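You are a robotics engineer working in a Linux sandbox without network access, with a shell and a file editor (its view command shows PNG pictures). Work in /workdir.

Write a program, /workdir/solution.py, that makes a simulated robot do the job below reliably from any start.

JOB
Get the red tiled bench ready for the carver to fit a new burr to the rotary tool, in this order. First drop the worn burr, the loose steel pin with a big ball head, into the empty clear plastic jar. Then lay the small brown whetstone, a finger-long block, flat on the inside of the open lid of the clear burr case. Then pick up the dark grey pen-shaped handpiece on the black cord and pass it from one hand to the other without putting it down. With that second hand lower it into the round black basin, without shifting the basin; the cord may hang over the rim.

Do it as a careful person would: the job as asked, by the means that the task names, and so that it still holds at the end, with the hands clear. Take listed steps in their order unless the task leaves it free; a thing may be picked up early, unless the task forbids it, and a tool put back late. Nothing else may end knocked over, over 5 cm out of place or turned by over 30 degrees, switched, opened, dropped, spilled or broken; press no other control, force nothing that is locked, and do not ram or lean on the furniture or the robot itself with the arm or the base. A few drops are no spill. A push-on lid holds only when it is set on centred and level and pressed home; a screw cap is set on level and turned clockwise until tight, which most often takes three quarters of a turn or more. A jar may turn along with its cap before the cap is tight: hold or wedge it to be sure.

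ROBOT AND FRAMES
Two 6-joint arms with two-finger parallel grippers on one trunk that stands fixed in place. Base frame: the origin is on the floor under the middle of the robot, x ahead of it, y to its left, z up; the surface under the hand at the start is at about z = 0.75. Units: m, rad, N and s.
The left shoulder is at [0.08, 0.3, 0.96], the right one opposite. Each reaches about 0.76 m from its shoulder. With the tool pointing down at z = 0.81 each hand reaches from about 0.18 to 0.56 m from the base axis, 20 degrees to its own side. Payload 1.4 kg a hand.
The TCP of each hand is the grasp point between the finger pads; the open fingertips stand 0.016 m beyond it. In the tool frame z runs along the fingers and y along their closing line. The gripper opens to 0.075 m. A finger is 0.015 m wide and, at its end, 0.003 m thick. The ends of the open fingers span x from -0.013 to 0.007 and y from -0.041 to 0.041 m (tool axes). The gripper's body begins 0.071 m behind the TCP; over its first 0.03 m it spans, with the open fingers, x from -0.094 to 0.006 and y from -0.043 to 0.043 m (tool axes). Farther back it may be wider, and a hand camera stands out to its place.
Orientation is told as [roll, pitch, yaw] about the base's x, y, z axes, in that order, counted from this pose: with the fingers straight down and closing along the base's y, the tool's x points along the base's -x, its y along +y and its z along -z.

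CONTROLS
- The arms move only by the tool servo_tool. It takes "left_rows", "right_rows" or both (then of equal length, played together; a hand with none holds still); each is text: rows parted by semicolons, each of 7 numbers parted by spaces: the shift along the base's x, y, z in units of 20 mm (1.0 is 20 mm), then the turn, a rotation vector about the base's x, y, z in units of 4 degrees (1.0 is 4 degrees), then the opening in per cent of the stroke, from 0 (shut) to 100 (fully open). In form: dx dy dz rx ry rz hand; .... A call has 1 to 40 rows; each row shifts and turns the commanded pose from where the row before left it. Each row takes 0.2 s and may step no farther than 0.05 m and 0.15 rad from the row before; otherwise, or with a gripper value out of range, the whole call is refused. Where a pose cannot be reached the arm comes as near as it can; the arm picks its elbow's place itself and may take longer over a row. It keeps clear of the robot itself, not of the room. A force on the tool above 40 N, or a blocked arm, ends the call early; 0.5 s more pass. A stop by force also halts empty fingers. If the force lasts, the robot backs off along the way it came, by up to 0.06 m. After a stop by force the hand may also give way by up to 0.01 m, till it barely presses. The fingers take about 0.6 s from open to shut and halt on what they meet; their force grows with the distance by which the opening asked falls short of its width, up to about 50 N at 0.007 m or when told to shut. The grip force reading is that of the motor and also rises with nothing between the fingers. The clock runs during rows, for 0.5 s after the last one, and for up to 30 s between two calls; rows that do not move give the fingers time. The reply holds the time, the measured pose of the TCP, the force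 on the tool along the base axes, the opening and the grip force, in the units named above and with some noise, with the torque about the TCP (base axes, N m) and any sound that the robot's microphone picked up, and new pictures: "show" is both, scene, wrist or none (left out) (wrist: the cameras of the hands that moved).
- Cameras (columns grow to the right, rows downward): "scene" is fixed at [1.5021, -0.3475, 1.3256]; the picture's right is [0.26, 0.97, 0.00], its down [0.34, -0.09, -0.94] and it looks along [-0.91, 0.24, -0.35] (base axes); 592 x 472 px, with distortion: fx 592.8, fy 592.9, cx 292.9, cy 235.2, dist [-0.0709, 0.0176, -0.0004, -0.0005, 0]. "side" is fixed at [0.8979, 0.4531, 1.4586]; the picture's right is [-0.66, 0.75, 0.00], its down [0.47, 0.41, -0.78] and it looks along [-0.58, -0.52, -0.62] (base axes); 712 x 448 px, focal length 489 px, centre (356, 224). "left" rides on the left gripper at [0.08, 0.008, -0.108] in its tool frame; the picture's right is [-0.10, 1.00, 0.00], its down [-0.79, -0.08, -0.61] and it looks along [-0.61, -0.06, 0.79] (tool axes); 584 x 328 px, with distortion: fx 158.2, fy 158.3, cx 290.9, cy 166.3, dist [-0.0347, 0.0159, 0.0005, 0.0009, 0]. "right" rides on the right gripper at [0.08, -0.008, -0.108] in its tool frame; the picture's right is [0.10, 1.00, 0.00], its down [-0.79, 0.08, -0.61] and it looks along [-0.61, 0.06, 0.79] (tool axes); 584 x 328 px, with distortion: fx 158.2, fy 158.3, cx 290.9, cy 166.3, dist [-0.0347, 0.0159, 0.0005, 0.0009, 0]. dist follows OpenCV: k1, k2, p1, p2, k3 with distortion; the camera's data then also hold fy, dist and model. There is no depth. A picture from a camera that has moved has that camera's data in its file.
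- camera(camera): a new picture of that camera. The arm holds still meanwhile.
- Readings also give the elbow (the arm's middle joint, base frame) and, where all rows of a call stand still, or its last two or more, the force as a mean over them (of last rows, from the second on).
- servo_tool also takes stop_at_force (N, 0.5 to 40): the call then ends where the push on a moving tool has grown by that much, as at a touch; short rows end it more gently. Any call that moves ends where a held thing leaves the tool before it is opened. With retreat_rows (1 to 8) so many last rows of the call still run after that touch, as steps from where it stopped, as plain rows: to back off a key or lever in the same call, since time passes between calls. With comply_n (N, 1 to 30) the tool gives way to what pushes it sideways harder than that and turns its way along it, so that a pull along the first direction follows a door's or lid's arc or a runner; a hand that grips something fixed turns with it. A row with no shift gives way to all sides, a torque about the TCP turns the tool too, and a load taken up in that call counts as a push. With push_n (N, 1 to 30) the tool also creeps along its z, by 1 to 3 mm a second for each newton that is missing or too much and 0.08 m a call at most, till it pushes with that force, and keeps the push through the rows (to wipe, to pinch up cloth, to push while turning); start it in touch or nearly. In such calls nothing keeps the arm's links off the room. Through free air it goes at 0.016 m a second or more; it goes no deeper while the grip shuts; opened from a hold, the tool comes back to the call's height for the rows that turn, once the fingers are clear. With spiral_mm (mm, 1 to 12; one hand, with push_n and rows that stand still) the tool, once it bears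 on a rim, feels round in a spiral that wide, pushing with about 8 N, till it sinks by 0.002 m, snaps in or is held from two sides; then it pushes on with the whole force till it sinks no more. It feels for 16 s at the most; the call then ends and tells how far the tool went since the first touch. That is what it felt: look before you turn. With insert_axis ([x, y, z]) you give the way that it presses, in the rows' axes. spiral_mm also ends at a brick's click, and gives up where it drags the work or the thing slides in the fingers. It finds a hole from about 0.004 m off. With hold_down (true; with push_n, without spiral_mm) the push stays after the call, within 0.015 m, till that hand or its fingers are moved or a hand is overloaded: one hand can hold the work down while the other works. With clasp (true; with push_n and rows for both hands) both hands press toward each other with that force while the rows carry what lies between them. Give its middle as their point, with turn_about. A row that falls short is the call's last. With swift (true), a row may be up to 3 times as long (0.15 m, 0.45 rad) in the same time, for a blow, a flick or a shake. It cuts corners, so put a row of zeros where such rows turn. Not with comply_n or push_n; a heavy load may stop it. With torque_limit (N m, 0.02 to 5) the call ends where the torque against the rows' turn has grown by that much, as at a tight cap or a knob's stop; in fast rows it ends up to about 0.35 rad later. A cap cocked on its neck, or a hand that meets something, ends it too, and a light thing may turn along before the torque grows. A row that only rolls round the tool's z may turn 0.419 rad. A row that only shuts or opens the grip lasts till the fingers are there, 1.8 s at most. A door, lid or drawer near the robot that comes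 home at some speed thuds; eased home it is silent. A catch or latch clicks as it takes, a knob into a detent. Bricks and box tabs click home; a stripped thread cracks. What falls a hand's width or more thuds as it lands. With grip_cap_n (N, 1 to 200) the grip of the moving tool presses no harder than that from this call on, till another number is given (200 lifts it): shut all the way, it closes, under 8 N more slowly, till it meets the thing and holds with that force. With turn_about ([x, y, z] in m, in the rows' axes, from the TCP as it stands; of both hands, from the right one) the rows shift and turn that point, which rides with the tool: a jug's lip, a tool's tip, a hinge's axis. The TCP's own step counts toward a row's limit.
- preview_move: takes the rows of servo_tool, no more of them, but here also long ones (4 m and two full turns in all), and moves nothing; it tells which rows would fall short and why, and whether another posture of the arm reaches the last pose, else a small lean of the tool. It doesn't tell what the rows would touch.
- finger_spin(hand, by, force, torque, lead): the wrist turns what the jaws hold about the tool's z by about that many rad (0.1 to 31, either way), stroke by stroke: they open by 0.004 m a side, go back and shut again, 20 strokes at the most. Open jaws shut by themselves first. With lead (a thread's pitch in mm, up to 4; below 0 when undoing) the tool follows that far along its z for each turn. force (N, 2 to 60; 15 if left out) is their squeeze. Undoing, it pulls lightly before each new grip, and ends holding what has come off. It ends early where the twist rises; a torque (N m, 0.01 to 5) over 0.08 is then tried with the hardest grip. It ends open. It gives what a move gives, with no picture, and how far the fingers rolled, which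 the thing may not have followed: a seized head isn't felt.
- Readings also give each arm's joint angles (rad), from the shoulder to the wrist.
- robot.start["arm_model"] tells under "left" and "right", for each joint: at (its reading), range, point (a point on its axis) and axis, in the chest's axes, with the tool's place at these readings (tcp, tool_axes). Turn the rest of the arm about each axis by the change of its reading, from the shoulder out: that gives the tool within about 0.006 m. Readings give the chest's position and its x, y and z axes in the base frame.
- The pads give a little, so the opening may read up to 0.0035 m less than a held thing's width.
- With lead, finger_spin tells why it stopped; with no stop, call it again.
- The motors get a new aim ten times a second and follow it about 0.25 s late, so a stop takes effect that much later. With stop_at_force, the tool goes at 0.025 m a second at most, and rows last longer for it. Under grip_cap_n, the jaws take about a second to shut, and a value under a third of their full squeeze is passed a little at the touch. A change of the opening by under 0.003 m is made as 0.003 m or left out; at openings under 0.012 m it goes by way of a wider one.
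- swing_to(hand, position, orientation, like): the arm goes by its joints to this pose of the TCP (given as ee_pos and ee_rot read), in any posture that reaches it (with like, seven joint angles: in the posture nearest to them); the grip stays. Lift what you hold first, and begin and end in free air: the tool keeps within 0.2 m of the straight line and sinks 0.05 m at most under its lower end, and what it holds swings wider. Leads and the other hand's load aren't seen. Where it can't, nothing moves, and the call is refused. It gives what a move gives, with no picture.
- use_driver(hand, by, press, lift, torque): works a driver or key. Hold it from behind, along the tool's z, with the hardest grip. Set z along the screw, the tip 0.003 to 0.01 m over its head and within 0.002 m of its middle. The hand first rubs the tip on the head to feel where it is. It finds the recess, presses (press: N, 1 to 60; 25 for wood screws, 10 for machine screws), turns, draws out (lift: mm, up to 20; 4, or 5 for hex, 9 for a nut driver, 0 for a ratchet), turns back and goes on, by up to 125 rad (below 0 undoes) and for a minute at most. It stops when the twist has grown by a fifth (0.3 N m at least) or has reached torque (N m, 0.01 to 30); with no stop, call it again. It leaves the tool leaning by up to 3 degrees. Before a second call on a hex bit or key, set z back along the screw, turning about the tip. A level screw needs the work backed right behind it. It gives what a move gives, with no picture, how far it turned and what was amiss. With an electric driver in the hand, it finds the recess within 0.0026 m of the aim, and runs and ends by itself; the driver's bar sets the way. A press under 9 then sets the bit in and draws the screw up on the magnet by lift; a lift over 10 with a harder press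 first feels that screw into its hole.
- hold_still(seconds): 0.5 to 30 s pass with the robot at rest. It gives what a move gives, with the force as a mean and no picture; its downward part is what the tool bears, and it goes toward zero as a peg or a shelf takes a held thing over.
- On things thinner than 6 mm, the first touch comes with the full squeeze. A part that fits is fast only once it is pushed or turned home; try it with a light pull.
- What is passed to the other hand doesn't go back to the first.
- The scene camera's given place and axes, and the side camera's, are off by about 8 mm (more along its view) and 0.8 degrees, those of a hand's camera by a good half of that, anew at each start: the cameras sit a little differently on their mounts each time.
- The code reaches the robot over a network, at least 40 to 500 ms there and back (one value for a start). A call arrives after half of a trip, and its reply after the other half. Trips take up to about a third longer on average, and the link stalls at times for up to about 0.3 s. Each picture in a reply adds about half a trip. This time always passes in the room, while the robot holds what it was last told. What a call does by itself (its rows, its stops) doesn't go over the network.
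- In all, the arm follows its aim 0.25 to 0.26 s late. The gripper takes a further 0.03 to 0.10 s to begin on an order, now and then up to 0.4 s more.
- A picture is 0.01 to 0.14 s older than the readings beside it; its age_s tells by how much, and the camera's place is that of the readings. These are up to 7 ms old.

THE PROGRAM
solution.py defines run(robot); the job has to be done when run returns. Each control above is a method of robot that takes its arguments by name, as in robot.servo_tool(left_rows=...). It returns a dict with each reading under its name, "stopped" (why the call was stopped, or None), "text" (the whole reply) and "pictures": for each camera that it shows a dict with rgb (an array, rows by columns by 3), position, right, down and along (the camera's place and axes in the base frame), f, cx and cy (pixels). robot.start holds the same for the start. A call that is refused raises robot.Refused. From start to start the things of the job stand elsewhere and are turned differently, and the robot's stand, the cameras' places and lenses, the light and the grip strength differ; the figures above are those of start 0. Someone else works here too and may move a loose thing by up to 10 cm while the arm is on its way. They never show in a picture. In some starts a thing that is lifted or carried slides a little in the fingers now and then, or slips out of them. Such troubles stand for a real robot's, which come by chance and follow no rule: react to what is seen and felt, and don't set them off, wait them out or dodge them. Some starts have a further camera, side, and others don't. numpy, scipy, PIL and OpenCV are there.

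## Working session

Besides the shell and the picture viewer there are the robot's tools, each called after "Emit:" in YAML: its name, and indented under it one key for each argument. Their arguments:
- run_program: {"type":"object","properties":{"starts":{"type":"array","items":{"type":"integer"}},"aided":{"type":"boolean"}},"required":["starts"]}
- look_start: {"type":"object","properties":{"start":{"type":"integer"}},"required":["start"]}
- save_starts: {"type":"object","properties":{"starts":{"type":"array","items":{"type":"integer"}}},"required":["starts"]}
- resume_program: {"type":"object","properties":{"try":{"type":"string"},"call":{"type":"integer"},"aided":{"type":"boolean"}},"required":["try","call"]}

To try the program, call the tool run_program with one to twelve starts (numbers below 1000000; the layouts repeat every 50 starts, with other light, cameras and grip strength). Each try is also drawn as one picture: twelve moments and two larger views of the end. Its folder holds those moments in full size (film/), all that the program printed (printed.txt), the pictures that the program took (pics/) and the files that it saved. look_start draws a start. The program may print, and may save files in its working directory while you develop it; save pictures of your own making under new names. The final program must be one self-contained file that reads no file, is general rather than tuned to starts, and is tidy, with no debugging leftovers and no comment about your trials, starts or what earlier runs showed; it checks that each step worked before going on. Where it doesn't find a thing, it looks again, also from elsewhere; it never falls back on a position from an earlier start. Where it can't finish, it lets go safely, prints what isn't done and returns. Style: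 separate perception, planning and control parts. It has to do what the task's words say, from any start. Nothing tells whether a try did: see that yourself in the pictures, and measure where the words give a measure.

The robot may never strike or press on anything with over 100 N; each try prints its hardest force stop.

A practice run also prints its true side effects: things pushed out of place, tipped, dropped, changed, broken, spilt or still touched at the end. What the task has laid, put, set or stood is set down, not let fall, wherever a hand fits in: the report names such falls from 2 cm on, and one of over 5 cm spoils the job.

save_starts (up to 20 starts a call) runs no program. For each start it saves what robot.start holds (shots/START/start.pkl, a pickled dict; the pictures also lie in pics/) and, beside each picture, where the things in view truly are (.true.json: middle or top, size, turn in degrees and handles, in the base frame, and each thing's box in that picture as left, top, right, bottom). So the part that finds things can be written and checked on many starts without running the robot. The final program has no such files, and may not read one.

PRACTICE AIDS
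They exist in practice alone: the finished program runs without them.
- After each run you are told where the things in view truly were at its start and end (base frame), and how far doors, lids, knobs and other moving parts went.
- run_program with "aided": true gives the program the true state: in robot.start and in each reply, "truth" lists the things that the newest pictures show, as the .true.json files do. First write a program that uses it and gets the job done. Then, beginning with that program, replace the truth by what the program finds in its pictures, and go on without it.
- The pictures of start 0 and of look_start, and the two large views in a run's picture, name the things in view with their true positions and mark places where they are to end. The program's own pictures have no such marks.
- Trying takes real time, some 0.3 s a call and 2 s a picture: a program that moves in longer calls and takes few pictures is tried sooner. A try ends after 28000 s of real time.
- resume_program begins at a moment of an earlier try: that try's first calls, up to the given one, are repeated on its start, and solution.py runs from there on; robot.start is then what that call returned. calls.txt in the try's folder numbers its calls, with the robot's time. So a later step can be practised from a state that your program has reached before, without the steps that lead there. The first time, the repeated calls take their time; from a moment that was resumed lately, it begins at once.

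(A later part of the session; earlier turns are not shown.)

```bash
cd /workdir && ls && ls runs src dev && cat src/a_head.py src/c_plan.py
```

```text
__pycache__
dev
pics
runs
shots
solution.py
src
start0
dev:
aided1.py
aided2.py
base.py
common.py
g1.png
g2.png
rec.py

runs:
003_start1
004_start1
004_start19
005_start0
005_start10
005_start19
005_start2
005_start22
005_start26
005_start3
005_start6

src:
a_head.py
c_plan.py
d_ctrl.py
"""Ready the carver's bench: burr into the jar, whetstone onto the case lid, handpiece into the basin."""
import math
from dataclasses import dataclass, replace

import cv2
import numpy as np
from scipy.optimize import least_squares
from scipy.spatial.transform import Rotation

# Sizes of the things (m).
BENCH_Z = 0.75
BURR_LENGTH, BURR_SHANK, BURR_BALL = 0.052, 0.003, 0.007
JAR_RADIUS, JAR_HEIGHT = 0.037, 0.094
STONE_LENGTH, STONE_WIDTH, STONE_HEIGHT = 0.078, 0.028, 0.014
LID_LENGTH, LID_WIDTH, LID_FLOOR = 0.116, 0.074, 0.004
PEN_LENGTH, PEN_RADIUS = 0.156, 0.0135
BASIN_RADIUS, BASIN_HEIGHT, BASIN_FLOOR, BASIN_FLOOR_RADIUS, BASIN_MOUTH_RADIUS = 0.113, 0.072, 0.004, 0.082, 0.102
BOTTLE_RADIUS, BOTTLE_HEIGHT = 0.018, 0.098

# The hand.
STROKE = 0.075
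TIP = 0.016
DOWN = np.diag([-1.0, 1.0, -1.0])
UP = np.array([0.0, 0.0, 1.0])


class Setback(Exception):
    """An attempt at a step has failed; the step may be tried again."""


# ----------------------------------------------------------------------------------------------
# Geometry
# ----------------------------------------------------------------------------------------------

def turn(vector):
    return Rotation.from_rotvec(vector).as_matrix()


def turn_vector(matrix):
    return Rotation.from_matrix(matrix).as_rotvec()


def heading(yaw):
    return np.array([math.cos(yaw), math.sin(yaw), 0.0])


def wrapped(angle, period=2 * math.pi):
    return (angle + period / 2) % period - period / 2


def at_height(xy, z):
    return np.array([xy[0], xy[1], z])


def attitude(yaw=0.0, pitch=0.0, roll=0.0):
    """Tool axes: the fingers swing ahead by pitch, then leftward by roll, and all turns by yaw."""
    return turn(yaw * UP) @ turn([roll, 0, 0]) @ turn([0, -pitch, 0]) @ DOWN


def lean_and_yaw(axes):
    """Splits tool axes into the shortest turn from straight down and the yaw that goes before it."""
    normal = np.cross(-UP, axes[:, 2])
    size = np.linalg.norm(normal)
    lean = normal / size * math.atan2(size, -axes[2, 2]) if size > 1e-9 else np.zeros(3)
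    upright = turn(-lean) @ axes
    return lean, math.atan2(-upright[1, 0], -upright[0, 0])


@dataclass
class Pose:
    position: np.ndarray
    axes: np.ndarray

    def to_base(self, points):
        return np.asarray(points) @ self.axes.T + self.position

    def to_tool(self, points):
        return (np.asarray(points) - self.position) @ self.axes

    def shifted(self, shift):
        return Pose(self.position + shift, self.axes)

    def backed_off(self, distance):
        return self.shifted(-distance * self.axes[:, 2])

    def towards(self, other, share):
        """The pose part way to another; the yaw never passes through the wrist's blind side."""
        (lean0, yaw0), (lean1, yaw1) = lean_and_yaw(self.axes), lean_and_yaw(other.axes)
        axes = turn(lean0 + share * (lean1 - lean0)) @ attitude(yaw0 + share * (yaw1 - yaw0))
        return Pose(self.position + share * (other.position - self.position), axes)


@dataclass
class Thing:
    """A thing on the bench: its middle (x, y), the way its long axis points, and how well it matched."""
    xy: np.ndarray
    yaw: float = 0.0
    score: float = 0.0
    height: float = 0.0


# ----------------------------------------------------------------------------------------------
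# Planning
# ----------------------------------------------------------------------------------------------

class Reach:
    """Tells from the arm's model how far a pose lies inside the arm's limits."""

    def __init__(self, model, chest):
        point, axis = np.array(model["point"]), np.array(model["axis"])
        self.base = np.array(chest) + [point[0, 0], point[0, 1], point[1, 2]]
        self.offset = np.linalg.norm((point[1] - point[0])[:2])
        upper, fore = point[3] - point[1], point[4] - point[3]
        self.upper, self.fore = np.linalg.norm(upper), np.linalg.norm(fore)
        self.elbow_zero = model["at"][3] - math.acos(upper @ fore / self.upper / self.fore)
        wrist = point[6] + axis[6] * ((point[5] - point[6]) @ axis[6])
        self.link = np.linalg.norm(np.cross(wrist - point[4], axis[4]))
        self.wrist = (wrist - model["tcp"]) @ np.array(model["tool_axes"]).T
        self.limits = np.array(model["range"])

    def slack(self, pose):
        """Positive where the pose is reached with some room to spare, in about radians."""
        offset = pose.to_base(self.wrist) - self.base
        out = heading(math.atan2(offset[1], offset[0]))
        fingers = pose.axes[:, 2]
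        pitch = math.atan2(fingers @ out, fingers[2]) % (2 * math.pi)
        radial = offset @ out - self.offset - self.link * math.sin(pitch)
        rise = offset[2] - self.link * math.cos(pitch)
        span = math.hypot(radial, rise)
        stretch = 5 * (self.upper + self.fore - 0.012 - span)
        if stretch < 0:
            return stretch
        cosine = (self.upper ** 2 + span ** 2 - self.fore ** 2) / (2 * self.upper * span)
        shoulder = math.atan2(radial, rise) - math.acos(np.clip(cosine, -1, 1))
        forearm = math.atan2(radial - self.upper * math.sin(shoulder), rise - self.upper * math.cos(shoulder))
        ahead = math.sin(pitch) * UP - math.cos(pitch) * out
        angles = [shoulder, forearm - shoulder + self.elbow_zero, pitch - forearm - self.elbow_zero,
                  math.acos(np.clip(fingers[1] * out[0] - fingers[0] * out[1], -1, 1)),
                  math.acos(np.clip(-pose.axes[:, 0] @ ahead, -1, 1))]
        low, high = self.limits[[1, 3, 4, 5, 6]].T
        return min(stretch, np.min(angles - low) - 0.08, np.min(high - angles) - 0.08)

    def eased(self, pose):
        """The pose, with the fingers leant outward as little as is needed to reach it."""
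        offset = pose.position - self.base
        sideways = heading(math.atan2(offset[1], offset[0]) - math.pi / 2)
        leant = [Pose(pose.position, turn(lean * sideways) @ pose.axes) for lean in np.radians(range(0, 61, 2))]
        return next((each for each in leant if self.slack(each) >= 0), None) or max(leant, key=self.slack)


def hand_points(opening):
    """Points on the hull of the fingers, the gripper's body and the camera, in the tool frame."""
    depth = np.linspace(-0.07, TIP, 10)
    knots = [-0.07, -0.062, -0.045, -0.02, 0.0, TIP]
    front = np.interp(depth, knots, [-0.098, -0.098, -0.062, -0.034, -0.016, -0.008])
    thickness = np.interp(depth, knots, [0.026, 0.026, 0.021, 0.014, 0.008, 0.003])
    points = [(x, side * (opening / 2 + y), z)
              for z, far, thick in zip(depth, front, thickness)
              for x in np.linspace(far, 0.007, 2 + int(-far / 0.015)) for y in (0, thick) for side in (-1, 1)]
    points += [(x, y, z) for x in np.linspace(-0.094, 0.006, 7) for y in np.linspace(-0.046, 0.046, 7)
               for z in (-0.071, -0.1)]
    points += [(x, y, -0.112) for x in np.linspace(0, 0.07, 5) for y in (-0.012, 0.012)]
    points += [(x, y, z) for x, z in ((0.07, -0.12), (0.087, -0.103), (0.104, -0.12)) for y in (-0.022, 0, 0.022)]
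    return np.array(points)


def beyond_box(*excess):
    """Signed distance from a solid, given how far points lie beyond each of its perpendicular bounds."""
    excess = np.stack(excess)
    return np.linalg.norm(np.maximum(excess, 0), axis=0) + np.minimum(excess.max(axis=0), 0)


def distance_to(name, thing, points):
    """Signed distances of points from a thing on the bench."""
    offset, z = points[:, :2] - thing.xy, points[:, 2] - BENCH_Z
    radial = np.linalg.norm(offset, axis=1)
    along, across = offset @ heading(thing.yaw)[:2], offset @ heading(thing.yaw + math.pi / 2)[:2]
    if name == "basin":
        wall = np.interp(z, [0, BASIN_HEIGHT], [BASIN_FLOOR_RADIUS, BASIN_MOUTH_RADIUS])
        half = (BASIN_RADIUS - BASIN_MOUTH_RADIUS) / 2
        return beyond_box(np.abs(radial - wall - half) - half, z - BASIN_HEIGHT)
    if name == "jar":
        return beyond_box(radial - JAR_RADIUS, z - JAR_HEIGHT)
    if name == "bottle":
        return np.minimum(beyond_box(radial - BOTTLE_RADIUS, z - 0.7 * BOTTLE_HEIGHT),
                          beyond_box(radial - 0.008, z - BOTTLE_HEIGHT))
    if name == "lid":
        return beyond_box(np.abs(along - LID_WIDTH) - LID_WIDTH / 2, np.abs(across) - LID_LENGTH / 2, z - 0.04)
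    length, width, height = {"handpiece": (PEN_LENGTH, 2 * PEN_RADIUS, 2 * PEN_RADIUS),
                             "stone": (STONE_LENGTH, STONE_WIDTH, STONE_HEIGHT),
                             "burr": (BURR_LENGTH, BURR_BALL, BURR_BALL)}[name]
    return beyond_box(np.abs(along) - length / 2, np.abs(across) - width / 2, z - height)


def clearance(pose, points, obstacles):
    placed = pose.to_base(points)
    return min([distance_to(name, thing, placed).min() for name, thing in obstacles.items()] + [1.0])


def choose(options, reach, opening, obstacles, what):
    """The best of some (pose, cost) options: reached, also from just above, and clear of the obstacles."""
    points = hand_points(opening)
    best, least = None, math.inf
    for pose, cost in sorted(options, key=lambda option: option[1]):
        if cost >= least:
            break
        if min(reach.slack(pose), reach.slack(pose.shifted(0.03 * UP)) + 0.03) < 0:
            continue
        room = clearance(pose, points, obstacles)
        cost += 100 * max(0.0, 0.02 - room)
        if room > 0 and cost < least:
            best, least = pose, cost
    if best is None:
        raise Setback(f"no clear pose within reach {what}")
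    return best


def poses_around(point, held_at, yaws, pitches, rolls, preferred_pitch=0.0, cost=0.0):
    """Options that bring the tool point held_at to a point, for angles in rad (yaw) and degrees."""
    options = []
    for yaw in yaws:
        for pitch in np.radians(pitches):
            for roll in np.radians(rolls):
                axes = attitude(wrapped(yaw), pitch, roll)
                options.append((Pose(point - axes @ held_at, axes),
                                cost + abs(pitch - preferred_pitch) + 3 * abs(roll) + 0.1 * abs(wrapped(yaw))))
    return options
```

```bash
cd /workdir && cat src/d_ctrl.py dev/rec.py dev/aided2.py dev/common.py
```

```text
# ----------------------------------------------------------------------------------------------
# Control
# ----------------------------------------------------------------------------------------------

class Link:
    """The robot, with its newest readings."""

    def __init__(self, robot):
        self.robot = robot
        self.reading = robot.start

    def servo(self, **arguments):
        try:
            self.reading = self.robot.servo_tool(**arguments)
        except self.robot.Refused as refusal:
            raise Setback(f"a move was refused: {refusal}")
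        return self.reading


class Arm:
    """One arm. It keeps count of the commanded pose (aim), which the soft joints follow with a lag."""

    SAFE_Z = BENCH_Z + 0.14
    ROW_TURN = 0.11

    def __init__(self, link, side):
        self.link, self.side = link, side
        start = link.robot.start
        self.reach = Reach(start["arm_model"][side], start["chest position"])
        self.aim = self.pose
        self.grip = self.opening

    @property
    def pose(self):
        reading = self.link.reading
        axes = Rotation.from_euler("xyz", reading[f"{self.side}_ee_rot"]).as_matrix() @ DOWN
        return Pose(np.array(reading[f"{self.side}_ee_pos"]), axes)

    @property
    def opening(self):
        return self.link.reading[f"{self.side}_opening"]

    @property
    def lift_felt(self):
        return self.link.reading[f"{self.side}_wrist_force"][2]

    def _row(self, shift=np.zeros(3), rotation=np.zeros(3)):
        numbers = [*(shift / 0.02), *(np.degrees(rotation) / 4), np.clip(100 * self.grip / STROKE, 0, 100)]
        return " ".join(f"{number:.4f}" for number in numbers)

    def _play(self, rows, **arguments):
        """Plays rows; returns why they were cut short, or None."""
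        reply = self.link.servo(**{f"{self.side}_rows": ";".join(rows)}, **arguments)
        short = next((line for line in reply["text"].splitlines() if "out of reach" in line), None)
        return reply["stopped"] or short

    def follow(self, poses, step=0.025, **arguments):
        """Leads the aim through the poses; returns why it was cut short, or None."""
        path = [self.aim]
        for goal in poses:
            start = path[-1]
            (lean0, yaw0), (lean1, yaw1) = lean_and_yaw(start.axes), lean_and_yaw(goal.axes)
            angle = np.linalg.norm(lean1 - lean0) + abs(yaw1 - yaw0)
            count = math.ceil(max(np.linalg.norm(goal.position - start.position) / step, angle / self.ROW_TURN, 1))
            path += [start.towards(goal, (k + 1) / count) for k in range(count)]
        rows = [self._row(b.position - a.position, turn_vector(b.axes @ a.axes.T)) for a, b in zip(path, path[1:])]
        for first in range(0, len(rows), 39):
            trouble = self._play(rows[first:first + 39] + [self._row()], **arguments)
            if trouble:
                self.aim = self.pose
                return trouble
        self.aim = path[-1]
        return None

    def move(self, *poses, **arguments):
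        trouble = self.follow(poses, **arguments)
        if trouble and "out of reach" not in trouble:
            raise Setback(f"the {self.side} arm stopped: {trouble}")

    def corrected(self, goal):
        """The aim that would bring the tool to the goal if its lag stayed as it is."""
        pose = self.pose
        return Pose(self.aim.position + goal.position - pose.position, goal.axes @ pose.axes.T @ self.aim.axes)

    def settle(self, goal, within=0.002, rounds=3):
        """Corrects the lag until the readings show the tool at the goal."""
        for _ in range(rounds):
            pose = self.pose
            if (np.linalg.norm(goal.position - pose.position) < within
                    and np.linalg.norm(turn_vector(goal.axes @ pose.axes.T)) < 0.025):
                break
            self.move(self.corrected(goal), step=0.01)

    def travel(self, goal, height=SAFE_Z, step=0.025):
        """Up, across above everything on the bench, and down to the goal."""
        start = self.aim
        level = [Pose(at_height(pose.position, max(pose.position[2], height)), pose.axes) for pose in (start, goal)]
        across = [level[0].towards(level[1], share) for share in np.linspace(0, 1, 5)]
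        self.move(*[self.reach.eased(pose) for pose in across], goal, step=step)

    def set_grip(self, opening, **arguments):
        self.grip = opening
        self._play([self._row()] * 5, **arguments)

    def feel_down(self, goal, spare, load=0.0):
        """Lowers the tool through the goal, by spare at the most, till something bears it. True if so.

        load is the weight (N) of what the hand holds.
        """
        hover = Pose(at_height(goal.position, min(goal.position[2] + 0.01, self.pose.position[2])), goal.axes)
        self.move(self.corrected(hover), step=0.008)
        stalled = 0
        while self.pose.position[2] > goal.position[2] - spare:
            before = self.pose.position[2]
            aim = self.aim
            if not stalled and before > goal.position[2] + 0.002:
                aim = aim.towards(self.corrected(Pose(at_height(goal.position, before), self.pose.axes)), 0.6)
            if self.follow([aim.shifted(-0.003 * UP)], step=0.002):
                return True
            stalled = stalled + 1 if before - self.pose.position[2] < 0.0008 else 0
            if stalled >= 2 and self.lift_felt > 3.0 - load or stalled >= 9:
                self.move(self.aim.shifted(0.003 * UP))
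                return True
        return False


import pickle
class Rec:
    """development only: records every call"""
    def __init__(s,robot):
        s.r=robot; s.log=[('start',{},robot.start)]; s.Refused=robot.Refused; s.start=robot.start; s.tag=''
    def __getattr__(s,n):
        f=getattr(s.r,n)
        def g(**k):
            out=f(**k); s.log.append((n,dict(k,tag=s.tag),out))
            if out.get('stopped'): print('   [%d] STOP'%(len(s.log)-1),out['stopped'])
            for line in out['text'].splitlines():
                if 'out of reach' in line or 'sound' in line or 'heard' in line: print('   [%d]'%(len(s.log)-1),line)
            return out
        return g
    def dump(s): pickle.dump(s.log,open('log.pkl','wb'))

NAMES={'burr':'round burr','jar':'plastic jar','stone':'small whetstone','lid':'burr case lid','handpiece':'rotary handpiece','basin':'black rubber basin','bottle':'glue bottle'}
def run(robot):
    r=Rec(robot)
    try: job(r)
    except Setback as e: print('SETBACK',e)
    finally: r.dump()
NOTES=open('notes.txt','w')
def note(*a): print(*a,file=NOTES,flush=True)
def job(r):
    link=Link(r); R=Arm(link,'right'); L=Arm(link,'left')
    def truth(name):
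        for n,k,o in reversed(r.log):
            for t in o.get('truth',[]):
                if t['name']==NAMES[name]:
                    yaw=math.radians(t.get('yaw',-90))
                    if name!='stone': yaw+=math.pi/2
                    return Thing(np.array(t.get('centre',t.get('top'))[:2]),yaw,height=t.get('centre',t.get('top'))[2])
    def obst(*skip):
        return {n:truth(n) for n in NAMES if n not in skip and truth(n) is not None}
    def shot(cam,tag):
        r.tag=tag; o=r.camera(camera=cam if isinstance(cam,str) else cam.side); r.tag=''
        r.log[-1][1]['reading']={k:v for k,v in link.reading.items() if k not in('pictures','text','truth','arm_model')}
    def say(a,m):
        e=a.pose; note(m,'t',link.reading['time_s'],e.position,'lag',((e.position-a.aim.position)*1000).round(1),np.round(link.reading[a.side+'_ee_rot'],2),'op',a.opening,link.reading[a.side+'_grip_force'],link.reading[a.side+'_wrist_force'],link.reading[a.side+'_moment'])
    P=lambda x,y,z,*a: Pose(np.array([x,y,z]),attitude(*np.radians(a)))
    tip=np.array([0,0,TIP])
    for a,s in((R,-1),(L,1)):
        a.travel(a.reach.eased(P(0.39,0.21*s,0.95))); shot(a,'survey1')
        a.travel(a.reach.eased(P(0.50,0.21*s,0.95,0,12))); shot(a,'survey2')
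    L.travel(P(0.33,0.3,0.95))
    # burr
    def grasp_burr():
        b=truth('burr')
        return choose(poses_around(at_height(b.xy,BENCH_Z),tip,[b.yaw,b.yaw+math.pi],range(0,31,3),[0]),R.reach,0.026,obst('burr'),'burr')
    g=grasp_burr(); R.travel(g.backed_off(0.09)); shot(R,'burr far')
    R.set_grip(0.026); g=grasp_burr(); R.travel(g.shifted(0.03*UP),height=0.85); shot(R,'burr near')
    g=grasp_burr(); R.settle(g.shifted(0.025*UP)); say(R,'above burr')
    note(R.feel_down(g,0.015)); say(R,'touch'); shot(R,'burr touch')
    R.set_grip(0); say(R,'closed')
    R.move(R.aim.shifted(0.035*UP),step=0.008); say(R,'lifted'); shot(R,'burr held')
    j=truth('jar')
    R.travel(R.reach.eased(P(*j.xy,0.92))); shot(R,'jar far')
    j=truth('jar')
    g=choose(poses_around(at_height(j.xy,BENCH_Z+JAR_HEIGHT),tip,[0],range(0,41,3),[0],preferred_pitch=0.35),R.reach,0,obst('jar','burr'),'jar')
    R.move(g.shifted(0.025*UP)); R.settle(g.shifted(0.02*UP)); shot(R,'jar near')
    R.move(R.corrected(g.shifted(-0.008*UP)),step=0.008); say(R,'in jar'); shot(R,'jar in')
    R.set_grip(0.016); R.move(R.aim.shifted(0.05*UP)); R.set_grip(STROKE)
    R.travel(R.reach.eased(P(j.xy[0]+0.04,j.xy[1],0.91))); shot(R,'jar check'); note('burr',truth('burr'))
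    R.travel(P(0.36,-0.25,0.93))
    # stone
    def grasp_stone():
        b=truth('stone')
        return choose(poses_around(at_height(b.xy,BENCH_Z+0.002),tip,[b.yaw,b.yaw+math.pi],range(3,31,3),[0],preferred_pitch=0.1),L.reach,0.055,obst('stone'),'stone')
    g=grasp_stone(); L.travel(L.reach.eased(g.shifted(0.12*UP))); shot(L,'stone far')
    L.set_grip(0.055); g=grasp_stone(); L.travel(g.shifted(0.04*UP),height=0.87); shot(L,'stone near')
    g=grasp_stone(); L.settle(g.shifted(0.035*UP)); say(L,'above stone')
    sp=math.degrees(math.asin(-g.axes[2,0])); note('pitch',sp); note(L.feel_down(g,0.015)); say(L,'touch'); z0=L.pose.position[2]
    L.set_grip(0); say(L,'closed')
    L.move(L.aim.shifted(0.04*UP),step=0.008); say(L,'lifted'); shot(L,'stone held')
    lid=truth('lid')
    L.travel(L.reach.eased(P(*lid.xy,0.89,-45))); shot(L,'lid far')
    lid=truth('lid')
    g=choose(poses_around(at_height(lid.xy,BENCH_Z+LID_FLOOR),tip,[lid.yaw-math.pi/2],[sp],range(-15,16,3)),L.reach,0.04,obst('stone'),'lid')
    L.travel(g.shifted(0.04*UP),height=0.87); L.settle(g.shifted(0.035*UP)); shot(L,'lid near')
    note(L.feel_down(g,0.015)); say(L,'touch')
    L.set_grip(0.042); L.move(L.aim.shifted(0.05*UP),step=0.01); L.set_grip(STROKE)
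    L.travel(L.reach.eased(P(lid.xy[0]+0.02,lid.xy[1],0.89))); shot(L,'lid check'); note('stone',truth('stone'))
    L.travel(P(0.38,0.28,0.93))
    # handpiece
    REAR,FRONT=0.045,-0.036
    def grasp_pen():
        b=truth('handpiece')
        return choose(poses_around(at_height(b.xy,BENCH_Z+PEN_RADIUS)+REAR*heading(b.yaw),np.array([-0.003,0,0.003]),[b.yaw],range(0,41,3),[0]),R.reach,0.06,obst('handpiece','burr'),'pen')
    g=grasp_pen(); R.travel(R.reach.eased(g.shifted(0.12*UP-0.05*heading(0)))); shot(R,'pen far')
    R.set_grip(0.06); g=grasp_pen(); R.travel(g.shifted(0.045*UP-0.025*heading(0)),height=0.87); shot(R,'pen near')
    g=grasp_pen(); R.settle(g.shifted(0.04*UP)); say(R,'above pen')
    note(R.feel_down(g,0.015)); say(R,'touch')
    R.set_grip(0); say(R,'closed'); pitch=math.asin(g.axes[0,2])
    R.move(R.aim.shifted(0.04*UP),step=0.008); say(R,'lifted'); shot(R,'pen held')
    basin=truth('basin')
    pen=truth('handpiece')
    mid=np.array([0.47,basin.xy[1]-0.2,0.875]); ax=heading(0)
    a=attitude(0,pitch,math.radians(55)); hr=Pose(mid+REAR*ax-a@np.array([-0.003,0,0.004]),a)
    R.move(R.corrected(Pose(at_height(R.pose.position,0.86),R.pose.axes)),step=0.012)
    R.move(R.corrected(hr),step=0.015); R.settle(hr); say(R,'offer'); shot(R,'pen offer'); note('pen',truth('handpiece'),mid)
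    a=attitude(0,math.radians(3),math.radians(-55)); hl=Pose(mid+FRONT*ax-a@np.array([-0.003,0,0.0]),a)
    note('slack',R.reach.slack(hr),L.reach.slack(hl))
    L.travel(hl.backed_off(0.10),height=0.93); shot(L,'take far')
    L.move(hl.backed_off(0.045)); L.settle(hl.backed_off(0.045)); shot(L,'take near'); shot(R,'take near')
    L.move(L.corrected(hl),step=0.008); L.settle(hl); say(L,'around'); shot(L,'take around')
    L.set_grip(0); say(L,'closed'); say(R,'closed'); shot(L,'take closed')
    R.move(R.aim.towards(R.pose,0.6)); L.move(L.aim.shifted(0.012*UP))
    R.set_grip(STROKE); say(L,'released'); say(R,'released'); R.move(R.aim.backed_off(0.07),step=0.01); shot(L,'take done'); note('pen',truth('handpiece'))
    R.travel(P(0.36,-0.3,0.95),height=0.95)
    L.move(L.corrected(L.reach.eased(Pose(at_height(L.pose.position,0.89)+[0,0.03,0],attitude(0,math.radians(15),math.radians(-25))))),step=0.012); shot(L,'take held')
    basin=truth('basin'); tilt=math.radians(22); rod=turn([0,-tilt,0])@ax
    nose=at_height(basin.xy,BENCH_Z+BASIN_FLOOR+0.004)-0.074*ax
    g=choose(poses_around(nose+(0.078+FRONT)*rod,np.array([-0.003,0,0.0]),[0],[25],range(-21,1,3)),L.reach,0.04,obst('handpiece'),'basin')
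    L.move(L.corrected(L.reach.eased(g.shifted(0.11*UP))),step=0.015); say(L,'over basin'); shot(L,'basin far'); note('pen',truth('handpiece'))
    L.move(L.corrected(g.shifted(0.055*UP)),step=0.008); L.settle(g.shifted(0.05*UP)); say(L,'in basin'); shot(L,'basin near')
    L.move(L.corrected(g.shifted(0.028*UP)),step=0.008); say(L,'in basin2')
    note(L.feel_down(g,0.015,load=2.0)); say(L,'touch'); shot(L,'basin touch'); note('pen',truth('handpiece'))
    L.set_grip(0.045); L.move(L.aim.backed_off(0.08),step=0.01); L.set_grip(STROKE)
    L.travel(L.reach.eased(P(basin.xy[0]-0.01,basin.xy[1]+0.03,0.94))); shot(L,'basin check'); shot('scene','basin'); note('pen',truth('handpiece'))
    L.travel(P(0.36,0.25,0.95))
import pickle, json, glob, os, numpy as np, cv2
def load(s):
    return pickle.load(open(f'/workdir/shots/{s}/start.pkl','rb'))
def truth(s):
    out={}
    for f in sorted(glob.glob(f'/workdir/shots/{s}/pics/*.true.json')):
        for t in json.load(open(f))['things']:
            k=t['name']+('_top' if 'top' in t else '')
            out.setdefault(k,t)
    return out
def starts():
    return sorted(int(x) for x in os.listdir('/workdir/shots'))
def save(name,rgb):
    cv2.imwrite(name,np.ascontiguousarray(rgb[...,::-1]))
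def grid(ims,n):
    h=max(i.shape[0] for i in ims); w=max(i.shape[1] for i in ims)
    rows=(len(ims)+n-1)//n
    G=np.zeros((rows*h,n*w,3),np.uint8)
    for k,i in enumerate(ims):
        if i.ndim==2: i=np.dstack([i]*3)
        G[k//n*h:k//n*h+i.shape[0],k%n*w:k%n*w+i.shape[1]]=i
    return G
from scipy.spatial.transform import Rotation as Rot
def camR(p): return np.column_stack([p['right'],p['down'],p['along']])
def proj(p,X,R=None,C=None):
    R=camR(p) if R is None else R; C=np.asarray(p['position']) if C is None else C
    Y=(np.asarray(X,float)-C)@R
    x=Y[...,0]/Y[...,2]; y=Y[...,1]/Y[...,2]
    k1,k2,p1,p2,k3=p.get('dist',[0]*5)
    r2=x*x+y*y; s=1+k1*r2+k2*r2*r2+k3*r2**3
    xd=x*s+2*p1*x*y+p2*(r2+2*x*x); yd=y*s+p1*(r2+2*y*y)+2*p2*x*y
    return np.stack([p['cx']+p['f']*xd,p['cy']+p.get('fy',p['f'])*yd],-1)
def ortho(p,x0,x1,y0,y1,res=0.001,z=0.75,R=None,C=None):
    xs=np.arange(x0,x1,res); ys=np.arange(y0,y1,res)
    X=np.stack(list(np.meshgrid(xs,ys,indexing='ij'))+[np.full((len(xs),len(ys)),z)],-1)
    uv=proj(p,X,R,C).astype(np.float32)
    R=camR(p) if R is None else R; C=np.asarray(p['position']) if C is None else C
    Y=(X-C)@R
    bad=(Y[...,2]<=0)|(np.hypot(Y[...,0],Y[...,1])>2.3*Y[...,2])
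    uv[bad]=-10
    return cv2.remap(p['rgb'],uv[...,0],uv[...,1],cv2.INTER_CUBIC)
def up(im,box,k=4,g=0.6):
    x0,y0,x1,y1=box
    im=cv2.resize(im[y0:y1,x0:x1],None,fx=k,fy=k,interpolation=cv2.INTER_CUBIC)
    im=(255*(im/255.)**g).astype(np.uint8)
    for x in range((x0+19)//20*20,x1,20):
        cv2.line(im,(int((x-x0+.5)*k),0),(int((x-x0+.5)*k),8),(255,255,0)); cv2.putText(im,str(x),(int((x-x0)*k)-12,20),0,0.4,(255,255,0))
    for y in range((y0+19)//20*20,y1,20):
        cv2.line(im,(0,int((y-y0+.5)*k)),(8,int((y-y0+.5)*k)),(255,255,0)); cv2.putText(im,str(y),(10,int((y-y0)*k)+5),0,0.4,(255,255,0))
    return im
def ray(p,uv):
    K=np.array([[p['f'],0,p['cx']],[0,p.get('fy',p['f']),p['cy']],[0,0,1]])
    n=cv2.undistortPointsIter(np.array(uv,float).reshape(-1,1,2),K,np.array(p.get('dist',[0.]*5),float),None,None,(3,50,1e-9)).reshape(-1,2)
    return np.c_[n,np.ones(len(n))]@camR(p).T
DOWN=np.diag([-1.,1.,-1.])
def tool(o,side):
    return np.array(o[side+'_ee_pos']),Rot.from_euler('xyz',o[side+'_ee_rot']).as_matrix()@DOWN

def log(run):
    if isinstance(run,str) and not run.startswith('/'): run=glob.glob(f'/workdir/runs/{run}')[0]
    return pickle.load(open(run+'/log.pkl','rb'))
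def shots(run):
    out=[]
    for i,(n,k,o) in enumerate(log(run)):
        if i==0: continue
        for c,p in o.get('pictures',{}).items(): out.append((i,k.get('tag',''),c,p,k.get('reading',o),o))
    return out
def label(im,t):
    im=im.copy(); cv2.putText(im,t,(5,18),0,0.55,(255,255,0),2); return im
```

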